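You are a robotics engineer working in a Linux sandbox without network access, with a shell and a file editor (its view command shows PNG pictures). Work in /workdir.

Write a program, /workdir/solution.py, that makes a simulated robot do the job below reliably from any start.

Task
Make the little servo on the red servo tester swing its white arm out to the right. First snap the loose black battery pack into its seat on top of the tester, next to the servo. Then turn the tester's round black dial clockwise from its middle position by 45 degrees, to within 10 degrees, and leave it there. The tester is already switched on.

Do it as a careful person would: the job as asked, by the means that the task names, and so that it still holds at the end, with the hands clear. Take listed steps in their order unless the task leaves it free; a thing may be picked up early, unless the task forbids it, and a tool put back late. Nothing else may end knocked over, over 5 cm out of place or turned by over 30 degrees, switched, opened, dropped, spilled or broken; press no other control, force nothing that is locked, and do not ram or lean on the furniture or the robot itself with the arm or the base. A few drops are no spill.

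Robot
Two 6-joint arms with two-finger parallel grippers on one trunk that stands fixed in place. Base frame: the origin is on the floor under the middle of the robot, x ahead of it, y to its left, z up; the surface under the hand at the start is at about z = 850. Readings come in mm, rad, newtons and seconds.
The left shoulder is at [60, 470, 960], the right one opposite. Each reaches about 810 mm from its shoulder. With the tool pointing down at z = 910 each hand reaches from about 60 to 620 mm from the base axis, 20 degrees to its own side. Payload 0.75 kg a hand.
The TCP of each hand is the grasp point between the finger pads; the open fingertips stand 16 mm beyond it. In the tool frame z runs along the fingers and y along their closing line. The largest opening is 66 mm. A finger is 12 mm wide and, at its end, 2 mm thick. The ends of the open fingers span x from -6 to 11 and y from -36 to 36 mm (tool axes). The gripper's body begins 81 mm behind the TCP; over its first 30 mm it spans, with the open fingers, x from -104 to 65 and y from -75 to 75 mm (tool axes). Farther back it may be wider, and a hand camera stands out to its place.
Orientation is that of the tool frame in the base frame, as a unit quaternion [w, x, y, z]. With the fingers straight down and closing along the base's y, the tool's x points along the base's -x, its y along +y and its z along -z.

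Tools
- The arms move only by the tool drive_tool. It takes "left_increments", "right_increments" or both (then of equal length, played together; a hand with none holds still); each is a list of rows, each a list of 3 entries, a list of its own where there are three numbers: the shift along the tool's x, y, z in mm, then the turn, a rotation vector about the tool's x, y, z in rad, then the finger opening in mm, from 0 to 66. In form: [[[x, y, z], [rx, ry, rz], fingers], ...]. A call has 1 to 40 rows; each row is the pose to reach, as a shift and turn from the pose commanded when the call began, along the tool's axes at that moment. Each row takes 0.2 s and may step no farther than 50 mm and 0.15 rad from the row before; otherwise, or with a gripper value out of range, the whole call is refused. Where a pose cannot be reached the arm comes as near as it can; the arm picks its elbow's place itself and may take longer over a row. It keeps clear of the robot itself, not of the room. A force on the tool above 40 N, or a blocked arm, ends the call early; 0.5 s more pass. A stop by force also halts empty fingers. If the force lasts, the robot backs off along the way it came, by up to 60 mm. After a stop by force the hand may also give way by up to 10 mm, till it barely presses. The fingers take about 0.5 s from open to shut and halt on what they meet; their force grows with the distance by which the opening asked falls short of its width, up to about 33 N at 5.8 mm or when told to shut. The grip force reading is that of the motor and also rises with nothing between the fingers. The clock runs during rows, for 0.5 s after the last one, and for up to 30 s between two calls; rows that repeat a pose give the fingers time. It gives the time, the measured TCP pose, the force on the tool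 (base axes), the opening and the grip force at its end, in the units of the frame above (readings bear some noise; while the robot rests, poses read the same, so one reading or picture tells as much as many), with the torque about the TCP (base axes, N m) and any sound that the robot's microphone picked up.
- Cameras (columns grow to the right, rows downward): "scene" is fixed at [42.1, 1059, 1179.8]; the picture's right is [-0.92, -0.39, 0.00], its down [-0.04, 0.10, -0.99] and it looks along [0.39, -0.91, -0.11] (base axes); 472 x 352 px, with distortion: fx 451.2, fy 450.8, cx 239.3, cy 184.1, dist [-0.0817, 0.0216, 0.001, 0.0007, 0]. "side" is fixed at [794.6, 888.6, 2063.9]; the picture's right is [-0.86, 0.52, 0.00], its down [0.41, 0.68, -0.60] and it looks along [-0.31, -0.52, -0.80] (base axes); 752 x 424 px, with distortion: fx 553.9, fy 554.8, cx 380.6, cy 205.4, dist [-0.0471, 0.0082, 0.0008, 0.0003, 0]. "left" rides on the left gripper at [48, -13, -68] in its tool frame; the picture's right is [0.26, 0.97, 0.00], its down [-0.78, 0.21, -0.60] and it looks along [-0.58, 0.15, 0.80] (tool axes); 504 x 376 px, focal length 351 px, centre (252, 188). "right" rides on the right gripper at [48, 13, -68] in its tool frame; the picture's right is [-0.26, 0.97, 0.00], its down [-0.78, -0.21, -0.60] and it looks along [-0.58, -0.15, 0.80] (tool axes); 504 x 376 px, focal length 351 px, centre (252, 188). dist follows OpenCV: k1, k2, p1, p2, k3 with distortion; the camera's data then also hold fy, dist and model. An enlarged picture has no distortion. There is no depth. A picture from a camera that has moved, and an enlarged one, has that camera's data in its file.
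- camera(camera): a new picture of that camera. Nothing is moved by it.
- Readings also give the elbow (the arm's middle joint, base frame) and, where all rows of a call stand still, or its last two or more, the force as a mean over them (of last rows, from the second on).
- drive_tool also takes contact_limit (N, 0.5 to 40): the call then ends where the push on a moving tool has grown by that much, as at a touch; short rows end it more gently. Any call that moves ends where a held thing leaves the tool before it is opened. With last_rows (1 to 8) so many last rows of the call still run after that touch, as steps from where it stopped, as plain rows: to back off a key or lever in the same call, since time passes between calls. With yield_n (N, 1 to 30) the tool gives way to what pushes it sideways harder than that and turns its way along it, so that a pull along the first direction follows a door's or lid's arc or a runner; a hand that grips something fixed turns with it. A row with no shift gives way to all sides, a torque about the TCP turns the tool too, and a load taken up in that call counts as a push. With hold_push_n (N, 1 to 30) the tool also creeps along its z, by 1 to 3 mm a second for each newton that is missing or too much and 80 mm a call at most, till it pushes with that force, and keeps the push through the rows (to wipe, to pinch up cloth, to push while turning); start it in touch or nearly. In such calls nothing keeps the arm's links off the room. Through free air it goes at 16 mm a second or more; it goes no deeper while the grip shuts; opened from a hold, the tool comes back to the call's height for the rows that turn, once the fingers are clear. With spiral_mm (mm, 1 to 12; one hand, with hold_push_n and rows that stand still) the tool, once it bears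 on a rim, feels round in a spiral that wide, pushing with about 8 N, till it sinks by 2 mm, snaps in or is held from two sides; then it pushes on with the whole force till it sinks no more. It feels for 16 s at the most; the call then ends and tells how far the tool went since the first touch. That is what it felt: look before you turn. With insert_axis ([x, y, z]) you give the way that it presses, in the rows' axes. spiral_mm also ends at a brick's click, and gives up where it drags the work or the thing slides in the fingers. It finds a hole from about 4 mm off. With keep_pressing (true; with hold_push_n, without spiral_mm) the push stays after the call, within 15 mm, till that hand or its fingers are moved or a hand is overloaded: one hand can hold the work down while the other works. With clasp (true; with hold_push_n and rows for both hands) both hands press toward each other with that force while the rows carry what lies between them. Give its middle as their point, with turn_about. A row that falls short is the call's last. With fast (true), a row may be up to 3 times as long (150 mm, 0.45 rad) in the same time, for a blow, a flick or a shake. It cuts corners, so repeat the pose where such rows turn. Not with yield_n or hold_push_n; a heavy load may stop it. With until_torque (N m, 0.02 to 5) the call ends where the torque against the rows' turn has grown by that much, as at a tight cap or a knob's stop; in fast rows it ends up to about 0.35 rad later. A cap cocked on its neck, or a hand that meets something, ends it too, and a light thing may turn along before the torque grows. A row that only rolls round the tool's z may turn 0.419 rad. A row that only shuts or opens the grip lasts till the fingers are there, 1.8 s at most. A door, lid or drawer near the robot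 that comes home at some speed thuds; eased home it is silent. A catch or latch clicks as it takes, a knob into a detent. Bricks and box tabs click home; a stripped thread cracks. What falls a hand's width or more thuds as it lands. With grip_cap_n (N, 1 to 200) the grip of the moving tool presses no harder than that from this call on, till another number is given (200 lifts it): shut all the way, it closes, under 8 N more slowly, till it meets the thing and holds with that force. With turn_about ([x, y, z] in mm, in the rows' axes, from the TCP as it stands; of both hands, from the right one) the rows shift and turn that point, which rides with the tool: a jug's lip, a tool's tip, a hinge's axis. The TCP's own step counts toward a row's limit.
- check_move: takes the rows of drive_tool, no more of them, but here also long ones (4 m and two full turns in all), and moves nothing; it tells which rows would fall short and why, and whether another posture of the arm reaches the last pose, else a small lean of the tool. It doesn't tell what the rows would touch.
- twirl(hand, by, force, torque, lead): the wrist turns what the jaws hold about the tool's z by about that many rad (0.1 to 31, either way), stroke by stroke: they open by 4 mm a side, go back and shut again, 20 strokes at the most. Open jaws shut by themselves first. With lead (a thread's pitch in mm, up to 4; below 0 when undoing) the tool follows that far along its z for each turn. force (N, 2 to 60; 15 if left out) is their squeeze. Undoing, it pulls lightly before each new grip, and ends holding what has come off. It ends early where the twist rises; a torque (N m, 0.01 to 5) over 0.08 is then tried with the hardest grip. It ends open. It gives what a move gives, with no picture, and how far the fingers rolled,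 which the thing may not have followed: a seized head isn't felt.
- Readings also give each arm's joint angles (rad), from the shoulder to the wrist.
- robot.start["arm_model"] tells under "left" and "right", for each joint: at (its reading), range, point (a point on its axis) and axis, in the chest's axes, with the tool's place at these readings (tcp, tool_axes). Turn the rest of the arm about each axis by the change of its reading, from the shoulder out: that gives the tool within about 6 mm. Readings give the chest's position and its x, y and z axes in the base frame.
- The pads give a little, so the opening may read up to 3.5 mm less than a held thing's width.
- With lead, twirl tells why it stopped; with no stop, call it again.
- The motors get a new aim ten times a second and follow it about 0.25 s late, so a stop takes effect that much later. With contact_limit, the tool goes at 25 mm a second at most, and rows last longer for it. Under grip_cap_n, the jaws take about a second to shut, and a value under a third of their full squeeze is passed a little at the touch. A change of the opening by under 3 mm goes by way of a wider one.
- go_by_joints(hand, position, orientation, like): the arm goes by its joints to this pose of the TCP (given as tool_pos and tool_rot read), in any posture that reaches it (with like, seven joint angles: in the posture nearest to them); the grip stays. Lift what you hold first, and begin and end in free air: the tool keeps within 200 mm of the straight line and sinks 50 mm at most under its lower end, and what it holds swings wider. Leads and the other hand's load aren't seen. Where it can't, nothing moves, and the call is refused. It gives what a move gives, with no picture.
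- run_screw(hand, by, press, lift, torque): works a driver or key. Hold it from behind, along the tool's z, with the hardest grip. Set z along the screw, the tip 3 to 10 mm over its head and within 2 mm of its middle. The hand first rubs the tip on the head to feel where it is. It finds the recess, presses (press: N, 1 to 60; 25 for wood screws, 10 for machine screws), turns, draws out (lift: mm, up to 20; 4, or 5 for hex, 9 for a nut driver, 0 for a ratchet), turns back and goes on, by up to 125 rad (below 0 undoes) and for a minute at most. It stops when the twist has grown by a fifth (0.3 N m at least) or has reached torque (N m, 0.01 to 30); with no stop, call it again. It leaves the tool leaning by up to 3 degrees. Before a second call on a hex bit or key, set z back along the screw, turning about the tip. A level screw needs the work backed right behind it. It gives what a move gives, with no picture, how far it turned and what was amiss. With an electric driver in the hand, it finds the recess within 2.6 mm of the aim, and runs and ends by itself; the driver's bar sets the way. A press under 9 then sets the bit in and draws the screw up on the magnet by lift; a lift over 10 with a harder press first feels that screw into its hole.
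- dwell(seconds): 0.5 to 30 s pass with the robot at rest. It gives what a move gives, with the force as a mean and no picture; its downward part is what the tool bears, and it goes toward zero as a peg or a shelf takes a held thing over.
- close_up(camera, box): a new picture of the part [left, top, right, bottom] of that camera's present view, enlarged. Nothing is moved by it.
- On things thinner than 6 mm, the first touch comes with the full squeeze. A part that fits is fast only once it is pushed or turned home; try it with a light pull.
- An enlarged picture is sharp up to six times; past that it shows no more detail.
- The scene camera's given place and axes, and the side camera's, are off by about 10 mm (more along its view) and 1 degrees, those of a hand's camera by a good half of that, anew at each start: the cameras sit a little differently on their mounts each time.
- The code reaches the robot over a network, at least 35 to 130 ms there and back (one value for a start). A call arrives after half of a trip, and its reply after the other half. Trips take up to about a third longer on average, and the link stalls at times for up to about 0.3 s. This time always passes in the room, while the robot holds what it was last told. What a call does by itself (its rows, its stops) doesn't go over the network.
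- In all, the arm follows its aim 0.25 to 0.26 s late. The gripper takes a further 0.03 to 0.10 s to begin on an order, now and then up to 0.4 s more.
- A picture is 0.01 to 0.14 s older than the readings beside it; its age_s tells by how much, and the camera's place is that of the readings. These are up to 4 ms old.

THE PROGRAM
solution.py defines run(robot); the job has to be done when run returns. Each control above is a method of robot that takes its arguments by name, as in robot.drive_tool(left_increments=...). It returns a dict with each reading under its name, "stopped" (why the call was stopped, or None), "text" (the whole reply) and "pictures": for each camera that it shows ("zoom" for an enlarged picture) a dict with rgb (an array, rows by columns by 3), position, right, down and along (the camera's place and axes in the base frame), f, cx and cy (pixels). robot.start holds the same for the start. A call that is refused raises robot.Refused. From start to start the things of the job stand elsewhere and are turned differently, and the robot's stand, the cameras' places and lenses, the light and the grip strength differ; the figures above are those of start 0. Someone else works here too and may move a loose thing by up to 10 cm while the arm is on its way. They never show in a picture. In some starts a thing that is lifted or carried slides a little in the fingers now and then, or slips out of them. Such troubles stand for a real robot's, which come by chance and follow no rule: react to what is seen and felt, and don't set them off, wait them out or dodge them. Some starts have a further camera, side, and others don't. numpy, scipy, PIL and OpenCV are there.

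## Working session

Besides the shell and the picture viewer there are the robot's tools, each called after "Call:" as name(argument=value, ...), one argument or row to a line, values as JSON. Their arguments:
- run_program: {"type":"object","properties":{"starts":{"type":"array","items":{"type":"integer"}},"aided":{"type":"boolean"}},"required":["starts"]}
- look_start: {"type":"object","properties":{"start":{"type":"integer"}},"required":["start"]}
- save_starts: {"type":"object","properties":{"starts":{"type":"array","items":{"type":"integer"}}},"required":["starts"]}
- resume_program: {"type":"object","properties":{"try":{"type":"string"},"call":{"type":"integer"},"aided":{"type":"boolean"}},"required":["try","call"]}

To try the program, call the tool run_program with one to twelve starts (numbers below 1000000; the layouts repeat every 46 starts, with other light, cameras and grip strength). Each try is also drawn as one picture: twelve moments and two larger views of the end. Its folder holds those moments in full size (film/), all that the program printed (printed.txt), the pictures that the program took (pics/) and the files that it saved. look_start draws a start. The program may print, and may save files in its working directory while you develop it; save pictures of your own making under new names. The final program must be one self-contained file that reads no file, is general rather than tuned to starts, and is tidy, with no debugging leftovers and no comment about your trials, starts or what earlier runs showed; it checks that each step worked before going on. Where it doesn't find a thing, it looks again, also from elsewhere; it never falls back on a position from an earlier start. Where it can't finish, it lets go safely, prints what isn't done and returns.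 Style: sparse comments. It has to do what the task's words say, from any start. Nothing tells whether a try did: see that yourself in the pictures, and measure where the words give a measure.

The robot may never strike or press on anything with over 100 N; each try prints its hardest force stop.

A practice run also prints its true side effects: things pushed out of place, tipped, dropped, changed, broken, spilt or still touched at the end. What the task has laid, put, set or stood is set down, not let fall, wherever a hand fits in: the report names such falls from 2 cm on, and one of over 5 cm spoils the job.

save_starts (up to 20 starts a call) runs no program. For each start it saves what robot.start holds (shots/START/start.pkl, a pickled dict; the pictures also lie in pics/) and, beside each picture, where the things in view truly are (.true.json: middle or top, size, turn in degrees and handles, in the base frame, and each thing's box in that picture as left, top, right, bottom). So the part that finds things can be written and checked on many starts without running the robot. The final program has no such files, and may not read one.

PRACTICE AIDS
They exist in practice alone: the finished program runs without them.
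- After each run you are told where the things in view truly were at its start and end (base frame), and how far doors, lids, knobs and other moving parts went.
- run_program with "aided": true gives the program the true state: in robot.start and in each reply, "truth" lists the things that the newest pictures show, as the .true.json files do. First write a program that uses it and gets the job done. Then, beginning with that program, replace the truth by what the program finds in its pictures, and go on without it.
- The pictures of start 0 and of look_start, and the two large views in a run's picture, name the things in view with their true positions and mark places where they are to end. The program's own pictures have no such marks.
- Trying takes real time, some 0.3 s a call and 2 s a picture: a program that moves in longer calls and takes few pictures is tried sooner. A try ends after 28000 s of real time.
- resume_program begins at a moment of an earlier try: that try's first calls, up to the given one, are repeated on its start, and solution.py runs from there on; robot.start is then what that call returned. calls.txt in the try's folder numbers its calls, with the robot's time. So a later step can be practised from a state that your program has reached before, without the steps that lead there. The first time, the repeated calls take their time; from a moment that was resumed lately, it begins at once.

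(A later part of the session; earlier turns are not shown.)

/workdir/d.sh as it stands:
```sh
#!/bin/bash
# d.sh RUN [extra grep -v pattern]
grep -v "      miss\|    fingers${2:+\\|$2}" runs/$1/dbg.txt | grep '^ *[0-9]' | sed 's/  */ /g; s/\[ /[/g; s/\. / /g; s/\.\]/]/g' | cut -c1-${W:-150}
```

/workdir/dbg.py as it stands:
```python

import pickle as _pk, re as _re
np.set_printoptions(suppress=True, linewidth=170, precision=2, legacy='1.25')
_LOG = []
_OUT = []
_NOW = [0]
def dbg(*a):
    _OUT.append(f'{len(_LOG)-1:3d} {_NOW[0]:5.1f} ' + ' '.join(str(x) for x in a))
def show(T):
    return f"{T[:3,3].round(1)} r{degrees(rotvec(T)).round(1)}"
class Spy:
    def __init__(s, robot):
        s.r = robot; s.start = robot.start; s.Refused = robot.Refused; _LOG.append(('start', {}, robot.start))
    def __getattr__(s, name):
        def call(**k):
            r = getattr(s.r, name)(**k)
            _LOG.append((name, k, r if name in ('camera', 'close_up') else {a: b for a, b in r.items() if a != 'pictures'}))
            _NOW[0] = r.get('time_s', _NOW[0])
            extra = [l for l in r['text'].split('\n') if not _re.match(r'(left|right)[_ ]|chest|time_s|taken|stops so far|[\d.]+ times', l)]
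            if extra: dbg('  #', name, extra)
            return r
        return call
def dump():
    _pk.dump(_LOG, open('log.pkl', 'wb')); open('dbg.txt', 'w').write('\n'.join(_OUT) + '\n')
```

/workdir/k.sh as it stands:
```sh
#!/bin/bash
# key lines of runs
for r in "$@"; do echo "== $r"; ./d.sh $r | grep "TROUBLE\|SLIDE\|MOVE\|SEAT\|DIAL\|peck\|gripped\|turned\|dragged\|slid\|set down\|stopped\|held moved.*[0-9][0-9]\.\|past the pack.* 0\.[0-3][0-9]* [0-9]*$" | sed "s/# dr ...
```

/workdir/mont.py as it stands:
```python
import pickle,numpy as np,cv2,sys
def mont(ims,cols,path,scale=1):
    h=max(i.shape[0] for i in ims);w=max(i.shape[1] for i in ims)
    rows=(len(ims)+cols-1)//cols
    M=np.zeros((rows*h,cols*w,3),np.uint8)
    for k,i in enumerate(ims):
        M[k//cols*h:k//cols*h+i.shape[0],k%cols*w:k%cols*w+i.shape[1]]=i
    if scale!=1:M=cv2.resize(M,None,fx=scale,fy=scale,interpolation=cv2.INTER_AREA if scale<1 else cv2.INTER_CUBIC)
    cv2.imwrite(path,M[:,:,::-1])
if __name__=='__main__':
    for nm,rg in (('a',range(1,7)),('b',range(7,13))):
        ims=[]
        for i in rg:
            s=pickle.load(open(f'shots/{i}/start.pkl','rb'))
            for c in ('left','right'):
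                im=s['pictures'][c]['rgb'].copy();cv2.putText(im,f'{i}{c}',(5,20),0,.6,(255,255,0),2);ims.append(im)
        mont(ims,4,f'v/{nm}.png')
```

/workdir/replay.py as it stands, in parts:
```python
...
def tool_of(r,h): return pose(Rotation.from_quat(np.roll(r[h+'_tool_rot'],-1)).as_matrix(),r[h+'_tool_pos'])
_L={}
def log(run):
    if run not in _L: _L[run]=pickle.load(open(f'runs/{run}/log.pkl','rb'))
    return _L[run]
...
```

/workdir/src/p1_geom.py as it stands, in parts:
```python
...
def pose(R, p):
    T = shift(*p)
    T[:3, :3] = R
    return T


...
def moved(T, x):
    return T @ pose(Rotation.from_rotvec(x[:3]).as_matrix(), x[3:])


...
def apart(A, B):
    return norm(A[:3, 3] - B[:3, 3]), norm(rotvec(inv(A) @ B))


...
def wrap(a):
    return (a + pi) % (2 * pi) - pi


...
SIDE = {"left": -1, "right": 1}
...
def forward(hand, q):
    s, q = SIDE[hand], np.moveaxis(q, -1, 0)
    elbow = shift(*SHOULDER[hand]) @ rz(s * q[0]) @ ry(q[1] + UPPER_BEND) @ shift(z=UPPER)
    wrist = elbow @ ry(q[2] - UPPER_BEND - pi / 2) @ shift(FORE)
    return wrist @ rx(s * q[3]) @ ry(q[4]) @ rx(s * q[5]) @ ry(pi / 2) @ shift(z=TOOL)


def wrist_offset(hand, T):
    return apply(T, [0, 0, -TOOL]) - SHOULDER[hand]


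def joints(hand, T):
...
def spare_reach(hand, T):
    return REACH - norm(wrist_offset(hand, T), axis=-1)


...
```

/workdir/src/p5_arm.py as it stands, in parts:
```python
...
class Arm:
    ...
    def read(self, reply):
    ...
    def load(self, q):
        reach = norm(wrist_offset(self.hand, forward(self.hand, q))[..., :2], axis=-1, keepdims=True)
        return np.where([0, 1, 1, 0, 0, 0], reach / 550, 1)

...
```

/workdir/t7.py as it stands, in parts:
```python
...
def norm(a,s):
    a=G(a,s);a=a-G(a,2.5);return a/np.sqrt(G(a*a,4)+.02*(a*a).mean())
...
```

```bash
cd /workdir && cat > t23.py <<'E'
exec(open('replay.py').read())
np.set_printoptions(precision=1,suppress=True,linewidth=200)
def aims(run):
    L=log(run);A={};out=[]
    for k,(c,a,r) in enumerate(L):
        for h in SIDE:
            if c=='go_by_joints' and a['hand']==h: A[h]=pose(Rotation.from_quat(np.roll(a['orientation'],-1)).as_matrix(),a['position'])
            elif c=='drive_tool' and h+'_increments' in a and h in A:
                row=a[h+'_increments'][-1];A[h]=moved(A[h],np.r_[row[1],row[0]])
                T=tool_of(r,h);out.append((k,h,A[h],T,r))
    return out
if __name__=='__main__':
  for run in sys.argv[1:]:
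    o=aims(run)
    for i,(k,h,A,T,r) in enumerate(o):
        if 'snap' in r['text']:
            print(run)
            for k,h,A,T,r in o[i-1:i+4]: print('  ',k,h,'aim-tool',(A-T)[:3,3],'%.1f'%norm((A-T)[:3,3]),'ang %.3f'%apart(A,T)[1],'dq',(1000*(joints(h,A)-joints(h,T))).round(),'z %.1f'%T[2,3],'F',r[h+'_contact_force'],r.get('stopped'),'spare %.0f'%spare_reach(h,A))
E
python3 t23.py 019_start8 019_start20 019_start35 019_start2 019_start6 019_start7 018_start4 018_start14
```

```text
019_start8
   47 right aim-tool [ 2.5 -0.5  6.3] 6.8 ang 0.020 dq [ -2.  -9.   3.  -9. -10.  11.] z 905.8 F [6.8, 6.2, 4.8] None spare 31
   48 right aim-tool [ -8.8  -7.2 -30.6] 32.7 ang 0.080 dq [-1. 32. 14. 20. 33. -3.] z 902.4 F [26.9, 22.0, 18.5] None spare 33
   49 right aim-tool [-2.2 -1.5 13.7] 13.9 ang 0.010 dq [ -1. -22.  -7.  18.  29. -12.] z 910.9 F [14.9, 13.1, -12.0] None spare 31
   50 right aim-tool [ -4.1  -4.1 -16.1] 17.1 ang 0.054 dq [ -1.  20.  -6.  18.  38. -10.] z 940.7 F [10.6, 10.4, -1.9] None spare 31
   51 right aim-tool [ -1.5  -1.7 -17.6] 17.7 ang 0.069 dq [ -3.  37. -38.  33.  66. -26.] z 1036.5 F [21.1, 19.7, 3.0] None spare 35
019_start20
   52 right aim-tool [0.9 1.5 5.8] 6.1 ang 0.012 dq [ 2. -6. -4. -3. -2.  2.] z 904.4 F [6.4, 3.9, 4.8] None spare 37
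   53 right aim-tool [ -7.6  -7.1 -26.1] 28.1 ang 0.070 dq [-1. 29. 15. -4. 26. -9.] z 900.2 F [7.7, 5.7, 15.2] None spare 39
   54 right aim-tool [ 2.7  1.2 21.3] 21.5 ang 0.036 dq [ -1. -30.  -5.  -2.  -1.  -1.] z 900.1 F [11.2, 8.0, 0.7] None spare 37
   55 right aim-tool [ 2.5  1.6 21.5] 21.7 ang 0.036 dq [  0. -29.  -7.  -2.   0.   2.] z 899.9 F [11.0, 6.9, 2.8] None spare 37
   56 right aim-tool [-0.3 -1.5 30.7] 30.8 ang 0.046 dq [ -0. -51.   2.  -5.   4.   6.] z 946.1 F [22.4, 18.3, 0.5] None spare 43
019_start20
   70 left aim-tool [ 0.9 -2.3 13.3] 13.5 ang 0.026 dq [  1. -12.  -6.   5.  -7.  -1.] z 916.9 F [-11.3, 12.3, 2.1] None spare 26
   71 left aim-tool [-4.6 -4.4  5.8] 8.6 ang 0.019 dq [ 6. -5. -5.  9.  9. -7.] z 920.2 F [-17.3, 15.1, 4.4] None spare 26
   72 left aim-tool [ -4.3   5.  -25.1] 26.0 ang 0.053 dq [ -2.  24.  12. -26.  17.  -3.] z 919.2 F [17.1, -14.6, 15.6] None spare 28
   73 left aim-tool [ 2.9 -1.  25. ] 25.2 ang 0.041 dq [ -1. -27. -16.  -5.   3.   1.] z 920.0 F [3.5, -2.6, -1.0] None spare 27
   74 left aim-tool [ 2.8 -1.2 25.4] 25.6 ang 0.041 dq [ -2. -27. -15.   1.   3.   0.] z 919.6 F [6.8, -4.5, -0.8] None spare 27
019_start35
   61 left aim-tool [2.  0.4 6.1] 6.4 ang 0.018 dq [-1. -9.  2. -9. -8.  7.] z 909.1 F [1.1, -1.5, 4.2] None spare 72
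   62 left aim-tool [ -9.3   5.  -22.4] 24.8 ang 0.066 dq [ 0. 24. 16.  8. 26. -9.] z 902.2 F [5.9, -1.2, 12.9] None spare 75
   63 left aim-tool [ 3.1 -1.6 20.3] 20.6 ang 0.038 dq [ -1. -29.  -7.   2.  -2.   0.] z 902.7 F [2.6, -2.2, -0.8] None spare 72
   64 left aim-tool [ 3.1 -1.6 20.1] 20.4 ang 0.038 dq [ -1. -28.  -7.   2.  -3.   0.] z 902.9 F [3.9, -2.2, -1.1] None spare 72
   65 left aim-tool [-1.2 -0.8 27.7] 27.7 ang 0.038 dq [  1. -44.  -7.   7.  12. -11.] z 951.1 F [19.0, -10.8, -1.9] None spare 77
019_start2
   33 left aim-tool [ 0.7 -2.5  6.8] 7.3 ang 0.015 dq [ 3. -6. -6.  0. -3. -0.] z 903.1 F [1.6, -1.1, 5.6] None spare 15
   34 left aim-tool [ -8.4   6.1 -28.8] 30.6 ang 0.076 dq [  1.  34.   9. -13.  32.   1.] z 897.7 F [-2.4, -0.5, 12.8] None spare 17
   35 left aim-tool [ 3.1 -1.  23.9] 24.1 ang 0.040 dq [  0. -30. -10.  -4.   1.  -0.] z 897.7 F [25.0, -14.2, 3.8] None spare 16
   36 left aim-tool [ 3.4 -2.1 22.7] 23.1 ang 0.044 dq [  0. -29.  -6.   0.  -8.  -1.] z 898.9 F [19.5, -11.3, 1.2] None spare 16
   37 left aim-tool [ 0.5  2.2 33.7] 33.8 ang 0.051 dq [ -3. -53.   1.  -0.   1.   2.] z 950.2 F [27.4, -16.1, 0.3] None spare 20
019_start6
   29 right aim-tool [ 0.4  2.5 12. ] 12.3 ang 0.021 dq [  3. -15.  -4.  -3.  -2.  -2.] z 907.3 F [5.2, 5.4, 4.0] None spare 35
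   30 right aim-tool [ -6.2  -7.1 -26. ] 27.6 ang 0.068 dq [ -1.  27.  14.  13.  25. -13.] z 903.3 F [17.2, 17.7, 16.9] None spare 38
   31 right aim-tool [ 2.6  2.3 25. ] 25.3 ang 0.042 dq [ -0. -32.  -8.  -2.  -3.  -4.] z 903.8 F [-5.2, -6.5, -4.2] None spare 35
   32 right aim-tool [ 2.5  2.4 24.9] 25.2 ang 0.043 dq [  0. -33.  -5.  -5.  -6.  -1.] z 903.9 F [-4.2, -5.0, -4.2] None spare 35
   33 right aim-tool [-1.5 -0.1 33.3] 33.3 ang 0.049 dq [  1. -54.   4.   1.  -1.  -4.] z 954.2 F [14.2, 13.5, -2.7] None spare 40
019_start7
   35 right aim-tool [-0.7  2.5  5.9] 6.4 ang 0.013 dq [ 4. -9.  2.  2. -6. -1.] z 901.1 F [4.6, 3.2, 5.4] None spare 32
   36 right aim-tool [ -8.   -6.8 -28.3] 30.2 ang 0.074 dq [ -1.  31.  13. -10.  28.  13.] z 896.8 F [13.8, 11.6, 16.5] None spare 34
   37 right aim-tool [ 2.6  1.9 24.2] 24.4 ang 0.040 dq [ -0. -33.  -5.   1.  -3.   4.] z 896.9 F [9.4, 5.1, 0.3] None spare 32
   38 right aim-tool [ 2.8  1.5 23.8] 24.0 ang 0.042 dq [ -1. -34.  -1.   2.  -6.  -4.] z 897.3 F [-2.6, -1.6, -2.7] None spare 32
   39 right aim-tool [ 0.6 -1.6 35.1] 35.1 ang 0.054 dq [ -3. -57.   5.   2.  -2.   4.] z 943.1 F [16.1, 12.8, -3.7] None spare 36
018_start4
   75 left aim-tool [ 1.3 -2.8 54.9] 55.0 ang 0.103 dq [  5. -99.  51. -28. -50.  32.] z 901.3 F [31.2, -21.9, -1.1] None spare 18
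   76 left aim-tool [-2.6  2.8  8.2] 9.1 ang 0.013 dq [  0. -37.  49. -10. -20.   2.] z 897.5 F [11.0, -8.1, 6.3] None spare 20
   77 left aim-tool [ 3.1 -3.8 34.9] 35.3 ang 0.075 dq [  4. -57.  25. -21. -41.  18.] z 897.8 F [-1.8, 0.3, 2.0] None spare 18
   78 left aim-tool [ 2.1 -3.2 33.9] 34.2 ang 0.068 dq [  4. -57.  25. -20. -33.  22.] z 898.8 F [5.0, -4.2, 1.2] None spare 18
   79 left aim-tool [-3.2 -1.2 50.5] 50.7 ang 0.093 dq [  5. -98.  52. -16. -45.  15.] z 942.0 F [21.8, -17.5, -0.5] None spare 28
018_start14
   59 right aim-tool [0.2 3.1 6.4] 7.1 ang 0.012 dq [ 5. -6. -6. -3. -1.  7.] z 906.9 F [6.9, 2.5, 5.8] None spare 40
   60 right aim-tool [ -5.9  -1.9 -20.3] 21.2 ang 0.048 dq [ 2. 26.  7. -3. 15.  3.] z 901.7 F [13.7, 5.3, 20.3] None spare 41
   61 right aim-tool [ 3.4  1.2 21.8] 22.1 ang 0.036 dq [ -1. -27. -13.  -2.   3.   7.] z 901.9 F [18.3, 10.7, 5.6] None spare 39
   62 right aim-tool [ 2.8  1.4 22.7] 22.9 ang 0.031 dq [  0. -26. -18.  -3.  11.   8.] z 901.0 F [10.1, 5.6, -0.1] None spare 39
   63 right aim-tool [-0.1 -0.5 32.3] 32.3 ang 0.052 dq [ -1. -54.   4.   3.  -2.   4.] z 944.3 F [14.5, 7.9, -3.4] None spare 45
```

```bash
cd /workdir && ./k.sh 019_start20 019_start35 019_start2 019_start6 019_start7; cat runs/019_start8/printed.txt | tail -20; ls runs/019_start8
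```

```text
== 019_start20
9 MOVE PACK right 18 [460 -160 865] r[0 0 45] False|16 gripped 43.4 32.7 off [-0.4 1.3 0.3]|22 set down [-1.6 -0.7 -1.2]|31 SEAT ('right', 41) 1.2|45 gripped 43.1 32.9 off [0.5 -0.2 0.4]|53 peck [0 0] [0 0.8 4 ] r[0.1 0.3 0.3] -> [0.6 1.6 -0.2] r[0.4 0 -0.1] True|61 SLIDE ('left', 391) [27.9 42.7 0 ]|70 gripped servo 49.1 18.1|71 slid [1.5 -10.4 -6.3]|77 dragged [23.9 30 0 ]|83 DIAL ('right', 3, 691) -45|91 gripped dial 22.8 9.6 off [2.7 -0.7 0.6]|92 turned -38 -> 37.3|100 DIAL ('right', 1, 667) -6|108 gripped dial 23.4 9.2 off [0.1 -0.6 1.1]|109 turned -6 -> 45.0|117 SLIDE ('left', 399) [-5.2 -38 -0 ]|126 gripped servo 49.0 17.2|127 slid [-4.6 5.4 1.7]|133 TROUBLE the tester is not where it was|
== 019_start35
9 MOVE PACK right 18 [460 0 865] r[0 0 0] False|16 gripped 43.2 33.0 off [1.8 2.4 0.4]|23 set down [-0.6 -2 -1.6]|34 SEAT ('left', 41) 0.4|49 gripped 43.9 33.0 off [0.8 -1.4 -0.4]|57 peck [0 0] [0.8 0.1 6 ] r[0.1 0.1 0.1] -> [0.9 0.4 1.4] r[0.5 0.4 0.4] False|62 peck [-1.6 0 ] [-1.2 -0.1 5.7] r[0.2 0.1 0.1] -> [-0.5 0.8 -1.1] r[0.7 0.4 0.6] True|70 SLIDE ('left', 398) [21.2 29.2 0 ]|78 gripped servo 47.2 19.4|79 slid [-1.5 -2 1.2]|85 dragged [22.9 25 -0 ]|89 DIAL ('left', 3, 466) -46|97 gripped dial 23.4 9.6 off [-0.1 -0.6 1 ]|98 turned -22 -> 21.9|106 DIAL ('left', 2, 466) -24|114 gripped dial 22.9 9.4 off [1.7 -0.5 0 ]|115 turned -25 -> 45.0|
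== 019_start2
9 SEAT ('left', 19) 0.6|26 gripped 43.3 32.7 off [-1.2 -0.1 -2.5]|34 peck [0 0] [0.8 -0.3 4.9] r[-0.2 -0.1 -0.2] -> [0.3 -0.9 -0.5] r[-0.4 -0.2 -0 ] True|42 DIAL ('left', 8, 273) -45|50 gripped dial 22.8 9.8 off [-1.7 -0.3 0.4]|51 turned -44 -> 45.0|
== 019_start6
9 SEAT ('right', 21) 1.3|23 gripped 43.2 33.0 off [-0.3 0.7 -0.3]|30 peck [0 0] [-0.3 -0 3.4] r[-0.1 0 -0.1] -> [-0.2 -1.3 -0.7] r[-0.4 0.4 -0.6] True|38 DIAL ('left', 8, 212) -45|48 gripped dial 23.6 9.9 off [1.1 0.2 1.7]|49 turned -45 -> 44.8|57 DIAL ('left', 0, 43) -5|66 gripped dial 23.6 9.7 off [1.6 0.7 -0.5]|67 turned -4 -> 44.8|
== 019_start7
9 SEAT ('right', 31) 0.7|24 gripped 47.5 24.0 off [-1 1.3 0.6]|31 peck [0 0] [0.8 -1 3.5] r[-0.1 -0.4 0.2] -> [0.9 -1.3 2.9] r[-0.2 -0.3 0.3] False|36 peck [-0.8 0.8] [-1.3 0.8 4.4] r[-0.2 0 0.1] -> [-0.6 0.7 0.1] r[0.2 -0.3 0.6] True|44 DIAL ('left', 8, 177) -45|54 gripped dial 22.8 11.4 off [-0.1 -0.3 0.9]|55 turned -45 -> 45.0|
Setback: the right arm fell short
Setback: the right arm fell short
Setback: the right arm fell short
Setback: the right arm fell short
Setback: the right arm fell short
Setback: the right arm fell short
Setback: the right arm fell short
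Setback: the right arm fell short
Setback: the right arm fell short
Not done: the pack is not snapped into its seat; the dial is not at 45 degrees (the right arm fell short)
calls.txt
dbg.txt
film
film.png
log.pkl
pics
printed.txt
solution.py
```

```bash
cd /workdir && python3 - <<'E'
exec(open('replay.py').read())
L=log('019_start8')
for k in (48,49): print(L[k][2]['text']); print([x for x in L[k][2] if not x.startswith(('left','right'))])
import re,glob
for f in sorted(glob.glob('runs/01[5-9]*/log.pkl')):
    run=f.split('/')[1]
    for k,(c,a,r) in enumerate(log(run)):
        for h in SIDE:
            if h+'_contact_force' in r and (norm(r[h+'_contact_force'])>35 or r.get('stopped') and h+'_increments' in a):
                print(run,k,c,h,np.round(r[h+'_contact_force']),round(norm(r[h+'_contact_force']),1),str(r.get('stopped'))[:60], round(spare_reach(h,tool_of(r,h))))
    _L.clear()
E
```

```text
time_s: 107.7
left_tool_pos: [296.4, 452.0, 1151.6]
left_tool_rot: [0.004, -0.002, 1.0, 0.003]
left_contact_force: [1.6, 0.0, 0.1]
left_wrist_torque: [-0.01, -0.01, 0.01]
left_width: 66.2
left_grasp_force: 0.1
left_joint angles: [0.082, -0.363, 0.0, 1.63, -0.007, 1.868, 0.084]
left_elbow: [9.1, 475.8, 1260.0]
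right_tool_pos: [587.2, -58.2, 902.4]
right_tool_rot: [-0.042, 0.941, 0.133, 0.309]
right_contact_force: [26.9, 22.0, 18.5]
right_wrist_torque: [0.32, -0.03, 0.3]
right_width: 47.1
right_grasp_force: 28.4
right_joint angles: [0.744, 0.852, 0.0, 0.883, -0.361, 0.857, -2.52]
right_elbow: [252.2, -290.2, 1114.2]
right joints allow a turn about the tool's z of: [5.585, -0.524]
chest position: [-0.2, 0.1, 960.1]
chest axes: [[1.0, 0.0, 0.0], [0.0, 1.0, -0.0002], [0.0, 0.0002, 1.0]]
heard: snap
['stopped', 'text', 'time_s', 'chest position', 'chest axes', 'heard']
time_s: 109.3
left_tool_pos: [296.4, 452.0, 1151.6]
left_tool_rot: [0.005, -0.002, 1.0, 0.003]
left_contact_force: [0.9, -0.1, -0.2]
left_wrist_torque: [0.02, -0.06, 0.03]
left_width: 66.2
left_grasp_force: 0.0
left_joint angles: [0.082, -0.363, 0.0, 1.63, -0.007, 1.868, 0.084]
left_elbow: [9.1, 475.8, 1260.0]
right_tool_pos: [591.8, -54.9, 910.9]
right_tool_rot: [-0.049, 0.934, 0.133, 0.327]
right_contact_force: [14.9, 13.1, -12.0]
right_wrist_torque: [-0.02, 0.19, -0.1]
right_width: 47.1
right_grasp_force: 29.2
right_joint angles: [0.744, 0.846, 0.0, 0.883, -0.38, 0.827, -2.506]
right_elbow: [255.0, -291.6, 1115.5]
right joints allow a turn about the tool's z of: [5.585, -0.524]
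chest position: [-0.1, -0.1, 960.1]
chest axes: [[1.0, 0.0, -0.0001], [0.0, 1.0, 0.0], [0.0001, 0.0, 1.0]]
['stopped', 'text', 'time_s', 'chest position', 'chest axes']
016_start0 104 drive_tool right [30. 21. -1.] 36.9 None 7
017_start1 68 drive_tool left [-34.  15.  -6.] 37.4 None 14
017_start1 72 drive_tool left [ 34. -15.  -1.] 36.8 None 25
017_start1 95 drive_tool left [-29.  13. -17.] 36.0 None 12
017_start1 140 drive_tool left [-27.  16. -17.] 36.0 None 10
017_start1 194 drive_tool left [-35.  10.   0.] 36.6 None 18
017_start4 76 drive_tool left [-6.  6. -2.] 8.9 stopped in row 6 (left hand): the force on the tool passed i 11
017_start4 111 drive_tool left [ 30. -22.   0.] 37.7 None 10
017_start4 112 drive_tool left [ 32. -23.  -1.] 39.3 None 14
017_start4 113 drive_tool left [-26.  19.  -4.] 32.7 stopped in row 6 (left hand): the force on the tool passed i 16
018_start10 85 drive_tool left [ 34. -13.   0.] 36.9 None 4
018_start10 87 drive_tool left [-34.  11.  -7.] 36.0 stopped in row 3 (left hand): the force on the tool passed i 7
018_start10 88 drive_tool left [-30.  10.  -5.] 32.3 stopped in row 4 (left hand): the force on the tool passed i 10
018_start10 101 drive_tool left [-34.  13.   1.] 36.3 None 15
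018_start14 9 drive_tool left [-28.  20. -10.] 36.1 None 11
018_start14 24 drive_tool right [-25. -27.   1.] 36.4 None 6
018_start20 43 drive_tool right [30. 26.  7.] 39.8 None 10
018_start20 44 drive_tool right [29. 25.  5.] 38.7 None 17
018_start20 46 drive_tool right [27. 23.  3.] 35.7 None 23
018_start4 73 drive_tool left [-22.  17.  -4.] 27.7 stopped in row 5 (left hand): the force on the tool passed i 10
018_start4 74 drive_tool left [ 31. -22.  -1.] 38.4 None 12
018_start4 75 drive_tool left [ 31. -22.  -1.] 38.1 None 14
019_start8 44 drive_tool right [26. 24.  2.] 35.7 None 23
019_start8 48 drive_tool right [27. 22. 18.] 39.4 None 31
```

```bash
cd /workdir && cat > t24.py <<'E'
exec(open('replay.py').read())
np.set_printoptions(precision=1,suppress=True,linewidth=200)
def jac(h,q):
    T0=forward(h,q);Ts=forward(h,q+1e-5*np.eye(6))
    return np.array([np.r_[(T-T0)[:3,3]/1000,Rotation.from_matrix(T[:3,:3]@T0[:3,:3].T).as_rotvec()] for T in Ts])/1e-5
D=[]
for f in sorted(glob.glob('runs/01[789]*/log.pkl')):
    run=f.split('/')[1];A={}
    for k,(c,a,r) in enumerate(log(run)):
        for h in SIDE:
            if c=='go_by_joints' and a['hand']==h: A[h]=pose(Rotation.from_quat(np.roll(a['orientation'],-1)).as_matrix(),a['position'])
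            elif c=='drive_tool' and h+'_increments' in a and h in A:
                if r['stopped']: del A[h];continue
                row=a[h+'_increments'][-1];A[h]=moved(A[h],np.r_[row[1],row[0]])
                T=tool_of(r,h);q=joints(h,T);tau=jac(h,q)@np.r_[r[h+'_contact_force'],r[h+'_wrist_torque']]
                D.append((run,k,h,q,wrap(joints(h,A[h])-q),tau,norm(wrist_offset(h,T)[:2])/550,norm(r[h+'_contact_force'])))
    _L.clear()
pickle.dump(D,open('v/aims.pkl','wb'))
E
python3 t24.py; cat > t25.py <<'E'
import pickle,numpy as np
np.set_printoptions(precision=1,suppress=True,linewidth=200)
D=pickle.load(open('v/aims.pkl','rb'))
good=np.array([not(d[0]=='019_start8' and d[1]>48) for d in D])
dq=np.array([d[4] for d in D]);tau=np.array([d[5] for d in D]);load=np.array([d[6] for d in D])
R=np.zeros_like(dq)
for j in range(6):
    X=np.c_[tau[:,j],load,np.ones(len(D))];w=good.copy()
    for _ in range(4):
        c=np.linalg.lstsq(X[w],dq[w,j],rcond=None)[0];R[:,j]=dq[:,j]-X@c;w=good&(abs(R[:,j])<3*R[w,j].std())
    print(j,'K %.1f'%(1/c[0]),'load %.4f const %.4f'%(c[1],c[2]),'res %.1f'%(1000*R[w,j].std()),'raw %.1f'%(1000*dq[good,j].std()),w.sum(),len(w))
last=None
for d,r in zip(D,R):
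    if abs(r[1])>.015 or abs(r[2])>.02: print(d[0],d[1],d[2],(1000*r).round(),round(d[7]))
E
python3 t25.py | head -60
```

```text
0 K -3318.0 load 0.0024 const -0.0023 res 2.4 raw 2.7 798 820
1 K -347.1 load 0.0031 const -0.0252 res 17.9 raw 19.8 805 820
2 K -739.5 load -0.0040 const -0.0019 res 6.1 raw 9.0 795 820
3 K -408.1 load 0.0006 const -0.0009 res 4.8 raw 5.4 792 820
4 K -10206.7 load -0.0062 const 0.0038 res 5.3 raw 6.6 785 820
5 K -37.8 load -0.0020 const 0.0017 res 5.0 raw 5.7 795 820
017_start1 5 right [ 1. 29. -5. -1. -1. -8.] 30
017_start1 12 left [ 4. 25.  3. -3. -0.  6.] 33
017_start1 14 left [ 2. 26. -4.  4.  3. -0.] 32
017_start1 16 left [ 2. 25.  1.  4.  6. -2.] 32
017_start1 17 left [  1.  28. -13.   7.   8.  -5.] 25
017_start1 18 left [  0.  20. -13.   4.  10.  -1.] 21
017_start1 19 left [  9. -29.   9.   1.  -3.   2.] 28
017_start1 22 left [ -2. -25.  -3.   2.   4.   0.] 17
017_start1 23 left [ -1. -25.  -9.  -0.   5.  -1.] 26
017_start1 30 left [-3. 26.  3. -2.  1. -3.] 29
017_start1 33 left [  4. -32.   1.  -8.  -4. -13.] 29
017_start1 35 left [ -0. -31.  -1.   4.  -4. -15.] 29
017_start1 36 left [ -4.  22.  -0.   7.  -6. -18.] 26
017_start1 38 left [  9. -26.  -6.  -2.   8.   7.] 29
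017_start1 41 left [  2. -26.  -3.   3.   6.  -1.] 25
017_start1 42 left [  1. -22.   2.  -1.  -2.  -6.] 13
017_start1 46 left [ 1. 20.  8. -2. -7. -1.] 31
017_start1 51 left [-4. 18.  4.  7. -6. -4.] 23
017_start1 53 left [ 2. 16. -2. -2. -2.  3.] 15
017_start1 55 left [-2. 25. -6. -3.  2. -3.] 32
017_start1 57 left [  4. -36.   3.  -1.   1.  -1.] 33
017_start1 58 left [  3. -33.  -0.   7.  -2.   4.] 32
017_start1 64 left [  4.  24. -10.  -2.   8.  -0.] 22
017_start1 65 left [ 4. 16.  0. -3.  1.  3.] 23
017_start1 66 left [ -0. -15.  -9.   1.   9.   5.] 9
017_start1 68 left [ -3.  18.  17.  -1. -11.  -3.] 37
017_start1 72 left [  4. -31.  -7.  -3.   2.   1.] 37
017_start1 73 left [ 3. 27. 19.  5. 27.  6.] 16
017_start1 76 left [  2. -32.  -4.   3.   9.  -3.] 30
017_start1 77 left [  3. -26.   2.   1.   2.  -1.] 17
017_start1 78 left [  3. -20.   9.  -6.  -8.   5.] 12
017_start1 82 left [ 2. 18. -0. -6.  4.  5.] 22
017_start1 90 left [ -6. -19.  -5.  22.  -0. -30.] 25
017_start1 93 left [  2. -23.   6.  -1.  -3.  -3.] 22
017_start1 94 left [  2. -20.   7. -13.  -5.  10.] 20
017_start1 95 left [-2. 33. -7. -0. 11.  1.] 36
017_start1 105 left [-5. 21.  7.  7. -9. -7.] 27
017_start1 107 left [ -2. -35.   1.   2.  -9.  -1.] 29
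017_start1 110 left [  4. -33.   4.  -1.   0.   2.] 27
017_start1 111 left [  4. -26.   5.  -0.  -6.   0.] 19
017_start1 116 left [ -2. -24.  -2.   2.   3.   1.] 19
017_start1 117 left [ -3. -27.   0.   2.  -3.   4.] 26
017_start1 126 left [  2.  25. -12.  -1.   7.  -6.] 19
017_start1 130 left [ -3. -28.  -4.   4.   0.   1.] 27
017_start1 131 left [ -2. -25.   3.   2.  -5.  -3.] 18
017_start1 140 left [ 1. 29.  4. -2. -2. -5.] 36
017_start1 144 left [ -1. -28.   0.  -2.  -1.   6.] 27
017_start1 145 left [ -2. -25.   2.   2.  -5.   7.] 20
017_start1 154 left [  4.  16. -17.  -4.   9.  -6.] 3
017_start1 158 left [ -3. -29.  -1.   7.  -5.  -2.] 28
017_start1 159 left [ -2. -20.  -4.   1.   3.   7.] 20
017_start1 168 left [ 1. 27.  3.  1. -2. -1.] 30
017_start1 172 left [ -2. -26.   1.  -1.  -3.   3.] 24
017_start1 173 left [ -1. -28.   3.   4. -10.  -2.] 26Traceback (most recent call last):
  File "/workdir/t25.py", line 14, in <module>
    if abs(r[1])>.015 or abs(r[2])>.02: print(d[0],d[1],d[2],(1000*r).round(),round(d[7]))
                                        ~~~~~^^^^^^^^^^^^^^^^^^^^^^^^^^^^^^^^^^^^^^^^^^^^^
BrokenPipeError: [Errno 32] Broken pipe
```

```bash
cd /workdir && python3 - <<'E'
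import glob,re,numpy as np
M=[]
for f in sorted(glob.glob('runs/01[789]*/dbg.txt')):
    if '019_start8' in f: continue
    lines=open(f).read().split('\n')
    for i,l in enumerate(lines):
        m=re.search(r'miss \[(.*?)\] \[(.*?)\]',l)
        if m:
            v=np.array(m[1].split(),float);M.append(np.linalg.norm(v))
            if M[-1]>9: print(f.split('/')[1],re.sub(' +',' ',l)[:90],'|',re.sub(' +',' ',lines[i+1])[:50])
M=np.array(M);print(len(M),np.percentile(M,[50,90,95,99]))
E
```

```text
017_start1  22 63.5 miss [ 0.5 5.1 -8. ] [-8. 10. 5. -2. 0. 4.] |  24 64.8 tester [669.3 192.4 876.6] r[ 0. -0.1 -27
017_start1  57 139.9 miss [ 0.1 -0.2 -11.6] [-1. 19. -4. 5. 1. -6.] |  59 151.7 miss [-0.2 0.5 -0.7] [-0. 2. -3. -3. 6. 
017_start1 145 330.5 miss [-0. 0.3 -9.2] [-1. 14. 3. 1. -1. -5.] | 146 330.5 tester [657.7 193.4 876.3] r[ -0.2 0.1 -
017_start1 159 367.5 miss [-1. -0.5 -9.7] [ 1. 12. 7. 1. -3. -4.] | 160 367.5 tester [657.5 193.8 876.7] r[ -0.1 0.2 -
017_start1 187 442.9 miss [-0.6 -0.5 -9.2] [ 1. 12. 6. 2. -3. -5.] | 188 442.9 tester [657.3 193.5 877. ] r[ 0. 0.1 -17
017_start1 197 460.0 miss [ -0.4 0.1 -14. ] [ 2. 22. -1. -5. 1. 6.] | 199 461.2 tester [701.2 177.9 875.1] r[ 0.1 0.6 -4
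017_start10  18 48.3 miss [ -1. -3.2 -13.1] [-1. 15. 12. -7. -8. 1.] |  19 48.3 label [502.7 -56.1 869.7] r[ -0.6 -0.1 -8
017_start24  54 134.9 miss [ 1.8 1.9 -11.8] [-3. 16. 4. -3. -5. -1.] |  56 138.8 miss [ 0.6 -1. -1.1] [ 2. 5. -7. -6. 1. 
017_start4  12 45.6 miss [-3.7 -8.4 -0.4] [ 14. 6. -10. 0. 6. -6.] |  13 45.6 fingers [-3. 2.15 5.6 ] 0.61
017_start4  41 104.8 miss [ -1.6 -2. -10.2] [-2. 16. 4. 7. -0. -7.] |  42 104.8 label [443.3 -88.5 877.7] r[ 4.5 4.3 -92
017_start4  64 150.8 miss [ 0. 0.8 -13. ] [-1. 17. 5. -1. -5. -5.] |  65 154.6 miss [ 0.1 0.9 -4.4] [-1. 7. -2. 4. 5. -
017_start4  99 219.5 miss [ -0.9 -0.4 -10. ] [ 0. 14. 0. 6. 2. 2.] | 100 223.3 miss [-0.1 0.6 -2.4] [ 0. 5. -4. 2. 8. 4
017_start4 107 231.8 miss [-0. 1.1 -9.3] [-0. 18. -9. 3. 9. -3.] | 108 231.8 label [ 387. -123.9 874. ] r[ -4.8 2.3 -
018_start10  89 215.6 miss [ 3.2 0.6 -12.4] [-4. 20. -1. 5. 6. -2.] |  90 215.6 tester [630.5 134.2 876.6] r[ 2.6 1.2 15
018_start10  93 220.0 miss [ -1.9 0.2 -18.2] [ -1. 25. -0. 9. 14. -10.] |  94 220.0 tester [634.3 134.7 878. ] r[ 1.9 1.2 15
018_start10 104 236.1 miss [ -1.5 1.4 -12.7] [-0. 15. 5. -5. 5. 7.] | 106 240.2 miss [ 2.9 1.3 -6.8] [-3. 11. -0. 0. -1.
019_start35  86 194.4 miss [-4.7 1.5 13. ] [ 1. -21. -4. -4. 8. 2.] |  87 194.4 tester [618. 172.9 890.6] r[ -2.3 3.6 11
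019_start7  58 123.3 miss [ 1.8 -0.1 9.9] [ 1. -16. -1. -6. -8. 3.] |  60 127.8 miss [ 0.7 1.9 -2.9] [-3. 1. 3. -5. 3. -
510 [ 1.94678546  5.09660355  7.57158634 12.86068578]
```

```bash
cd /workdir && ./d.sh 019_start20 "boxes\|label" | sed -n '/SLIDE/,$p' | cut -c1-130; echo; ./d.sh 019_start6 "boxes\|label"| cut -c1-130
```

```text
 61 128.1 SLIDE ('left', 391) [27.9 42.7 0 ] r[-0 -0 -30]
 65 151.7 tester [622.1 -82.5 903.3] r[-3.8 4.4 135 ] 0.84 59 [0.24, 0.31, 0.84, 0.37]
 65 151.7 close left 80 391 5.9 jump [-4.6 -3.7 23.3] r[2.1 4.1 0.6] q [0.78 0.78 0.93 0.25 0.51 2.84]
 67 154.4 tester [623.1 -77.2 902.1] r[-3.5 3.2 135.9] 0.7 48 [0.7, 0.34, 0.46, 0.39]
 67 154.4 close left 30 391 5.6 jump [3.1 -4.5 -0.9] r[-0.8 -0.6 0.9] q [0.77 0.87 0.88 0.36 0.4 2.75]
 70 160.2 # drive_tool ['heard: pop']
 70 160.2 gripped servo 49.1 18.1
 71 163.8 # drive_tool ['heard: snap']
 71 163.8 slid [1.5 -10.4 -6.3] r[1.4 0.5 0.2]
 77 171.5 tester [585.8 -83.5 909.5] r[-4.5 2.2 105.1] 0.85 62 [0.85, 0.15, 0.39, 0.1]
 77 171.5 dragged [23.9 30 0 ] r[-0 -0 -30.7]
 81 188.8 tester [569.5 -90.8 878.9] r[-0.5 1.2 102.9] 0.77 189 [0.79, 0.33, 0.13, 0.31, 0.12]
 81 188.8 tester at [570.9 -85.7 880 ] r[-0 -0 102.9]
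 82 188.8 in seat [2.4 0.2 -6.3] r[-0 -3.2 -0 ]
 83 188.8 mark 1.0 1.93
 83 188.8 dial 0.3
 83 188.8 DIAL ('right', 3, 691) -45
 85 193.1 tester [569.6 -88.5 879.4] r[-0.5 1.3 103 ] 0.71 158 [0.71, 0.71, 0.71, 0.71]
 85 193.1 close right 80 691 4.4 jump [-2.4 1.8 -0.6] r[0.6 1 0.1] q [0.59 0.78 0.68 -0.04 1.27 -3.04]
 87 196.2 tester [569.8 -87.3 879.3] r[-0.7 1.3 103.2] 0.59 122 [0.59, 0.59, 0.59, 0.49]
 87 196.2 close right 32 691 4.5 jump [1.1 -0.5 -0 ] r[-0.1 0.2 0.1] q [0.59 0.76 0.85 -0.06 1.12 -3.03]
 88 196.2 mark -2.0 1.66
 88 196.2 dial -0.0
 91 202.6 gripped dial 22.8 9.6 off [2.7 -0.7 0.6] r[-0 0.7 0.1]
 92 206.0 turned -38 -> 37.3
 98 215.5 tester [570.4 -91.1 879.5] r[-0.2 1 102.8] 0.75 183 [0.75, 0.33, 0.28, 0.16, 0.09]
 98 215.5 tester at [572.2 -87.5 880 ] r[0 0 102.8]
 99 215.5 in seat [2.3 -0.2 -5.4] r[1.2 -2.6 0.4]
100 215.5 mark 39.0 1.98
100 215.5 dial 39.5
100 215.5 DIAL ('right', 1, 667) -6
102 219.4 tester [570.4 -88.3 879.9] r[-0.7 1 103.1] 0.66 142 [0.67, 0.67, 0.67, 0.67]
102 219.4 close right 80 655 1.6 jump [-0.4 1.9 -0.1] r[0.3 1.1 0.2] q [0.63 0.82 0.6 -0.16 1.33 -2.73]
104 222.4 tester [570 -87.4 880 ] r[-0.6 1.3 103.1] 0.64 130 [0.63, 0.64, 0.63, 0.42]
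104 222.4 close right 32 655 1.7 jump [1 0.2 0.1] r[0.2 0 0.1] q [0.64 0.79 0.8 -0.19 1.17 -2.69]
105 222.4 mark 38.0 1.76
105 222.4 dial 39.5
108 228.5 gripped dial 23.4 9.2 off [0.1 -0.6 1.1] r[0.2 -0.1 0.2]
109 229.8 turned -6 -> 45.0
115 239.1 tester [571.7 -90.5 879.7] r[-0.4 0.8 103.3] 0.79 191 [0.79, 0.14, 0.22, 0.3, 0.12]
115 239.1 tester at [572.3 -87.1 880 ] r[-0 0 103.3]
116 239.1 in seat [2 0.2 -9 ] r[1.7 -2.5 0.3]
117 239.1 mark 46.0 2.01
117 239.1 dial 45.3
117 239.1 SLIDE ('left', 399) [-5.2 -38 -0 ] r[0 0 30.7]
121 257.3 tester [584.2 -86 908.6] r[-6 4 105.2] 0.8 57 [0.11, 0.28, 0.79, 0.3]
121 257.3 close left 80 399 5.3 jump [-1.7 -11.9 28.6] r[-0.5 6.2 2 ] q [0.66 0.76 0.96 0.81 0.77 2.05]
123 260.4 tester [585.1 -82.3 907.9] r[-6.2 2.6 106.3] 0.74 53 [0.75, 0.44, 0.26, 0.18]
123 260.4 close left 30 391 8.2 jump [3.4 -1.8 -0.4] r[-1.1 -0.6 1 ] q [0.63 0.91 0.83 1 0.82 1.83]
126 265.7 gripped servo 49.0 17.2
127 269.4 slid [-4.6 5.4 1.7] r[-0.2 -0.6 0.2]
133 277.3 tester [623.5 -89.3 886.5] r[-19.7 1.4 126 ] 0.34 45 [0.35, 0.34, 0.18, 0.34]
133 277.3 TROUBLE the tester is not where it was
133 277.3 None
138 296.2 tester [605.8 -95.2 878.2] r[0.1 1.3 126.6] 0.77 183 [0.77, 0.24, 0.15, 0.24, 0.13]
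138 296.2 tester at [608.4 -91 880 ] r[-0 0 126.6]
139 296.2 in seat [1.1 0.7 -3.1] r[2.8 -1.1 4.7]
140 296.2 mark 46.0 1.95
140 296.2 dial 45.1

 6 21.2 tester [532.3 10.2 884.5] r[0.1 1.6 -74.8] 0.85 309 [0.85, 0.19, 0.13, 0.13, 0.07]
 6 21.2 tester at [537.3 5.7 880 ] r[0 0 -74.8]
 9 28.1 pack at [489.3 -144.9 865 ] r[0 0 -89] up
 9 28.1 SEAT ('right', 21) 1.3
 11 32.6 tester [536.7 4.6 882.9] r[0.2 2.4 -76 ] 0.87 276 [0.87, 0.87, 0.87, 0.87]
 11 32.6 close right 80 21 1.3 jump [0.9 -0.8 2.9] r[-1.2 1.8 -1.2] q [0.86 0.67 1.01 -0.5 0.89 -2.35]
 13 35.1 tester [538.1 3.5 883.5] r[0.3 2.1 -76.2] 0.88 260 [0.88, 0.88, 0.88, 0.88]
 13 35.1 close right 40 21 1.2 jump [1.4 1.1 0.6] r[0.2 -0.1 -0.2] q [0.83 0.74 1 -0.48 0.82 -2.32]
 15 37.7 tester [538.8 2.5 883.9] r[0.5 2.5 -76.1] 0.91 247 [0.91, 0.91, 0.91, 0.91]
 15 37.7 close right 15 21 1.2 jump [1.1 0.4 0.4] r[-0 0.4 0 ] q [0.82 0.8 0.98 -0.5 0.79 -2.3 ]
 18 45.3 close right 80 21 0.7 jump [6.9 2.9 -3.4] r[-4.6 1.6 -1.3] q [0.89 0.3 1.74 -0.83 0.77 -1.75]
 20 47.4 close right 30 21 0.6 jump [0.3 2.1 2 ] r[0 0.8 0.1] q [0.82 0.41 1.72 -0.77 0.67 -1.78]
 23 52.8 gripped 43.2 33.0 off [-0.3 0.7 -0.3] r[0.1 -0 -0.1]
 25 54.6 held moved [-1 1.6 0.7] r[0.3 0.5 0.1]
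 27 59.4 held moved [0 0.1 -3.6] r[1 0 0.3]
 27 59.4 past the pack [-1 -0.4 0 ] r[-0 -0 0.1] 0.82 96
 30 65.1 # drive_tool ['heard: snap']
 30 65.1 peck [0 0] [-0.3 -0 3.4] r[-0.1 0 -0.1] -> [-0.2 -1.3 -0.7] r[-0.4 0.4 -0.6] True
 36 73.9 tester [531.4 8.6 881.6] r[1.1 1.3 -76.2] 0.77 180 [0.77, 0.26, 0.08, 0.18, 0.18]
 36 73.9 tester at [532.8 1.8 880 ] r[0 -0 -76.2]
 37 73.9 in seat [-0.2 0.4 -2.3] r[-3.8 0.3 -0.2]
 38 73.9 mark -2.0 2.36
 38 73.9 dial -0.0
 38 73.9 DIAL ('left', 8, 212) -45
 42 92.3 tester [548.5 7.7 883.3] r[3.5 -0 -76.5] 0.85 134 [0.2, 0.85, 0.85, 0.85]
 42 92.3 close left 80 212 0.9 jump [-2 16.7 3.3] r[2.6 2 -0.3] q [0.96 0.8 0.67 -0.47 1.43 -2.01]
 44 95.0 tester [547 4 882] r[3.2 0.5 -76.7] 0.83 81 [0.83, 0.83, 0.83, 0.83]
 44 95.0 close left 32 212 1.6 jump [3.3 -2.4 -1.1] r[-0.6 0.1 -0.2] q [0.94 0.86 0.72 -0.53 1.34 -1.99]
 45 95.0 mark -4.0 1.95
 45 95.0 dial -0.5
 48 101.4 gripped dial 23.6 9.9 off [1.1 0.2 1.7] r[-0.1 0 0 ]
 49 105.4 turned -45 -> 44.8
 55 113.9 tester [550.2 18.4 872.2] r[3.1 1.7 -80 ] 0.75 178 [0.75, 0.24, 0.26, 0.14, 0.2]
 55 113.9 tester at [547.3 3.9 880 ] r[0 0 -80.1]
 56 113.9 in seat [3.2 1.4 -7.4] r[-0.5 -1.9 -0.6]
 57 113.9 mark 36.0 1.78
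 57 113.9 dial 40.4
 57 113.9 DIAL ('left', 0, 43) -5
 60 126.4 tester [546.4 13 871.1] r[4 2.2 -80.5] 0.92 131 [0.28, 0.92, 0.92, 0.92]
 60 126.4 close left 80 43 0.1 jump [-9.1 0.7 -8.9] r[1.5 3.9 -0.5] q [0.69 0.72 0.79 0.19 1.26 2.68]
 62 129.1 tester [544.5 9.8 871.1] r[3.4 2.2 -80.7] 0.91 80 [0.91, 0.21, 0.18, 0.19]
 62 129.1 close left 32 43 0.0 jump [2.9 -2.5 0.2] r[-0.4 -0.3 -0.2] q [0.7 0.71 0.96 0.12 1.13 2.65]
 63 129.1 mark 40.0 1.89
 63 129.1 dial 41.1
 66 135.6 gripped dial 23.6 9.7 off [1.6 0.7 -0.5] r[-0.1 0.1 0.1]
 67 136.8 turned -4 -> 44.8
 73 145.6 tester [545.9 20.3 865.7] r[3.3 2.4 -80.4] 0.72 176 [0.73, 0.25, 0.19, 0.22, 0.16]
 73 145.6 tester at [544.5 2.6 880 ] r[-0 0 -80.4]
 74 145.6 in seat [4 0.3 -8.4] r[0 -2.1 -0.4]
 75 145.6 mark 44.0 1.69
 75 145.6 dial 44.0
```

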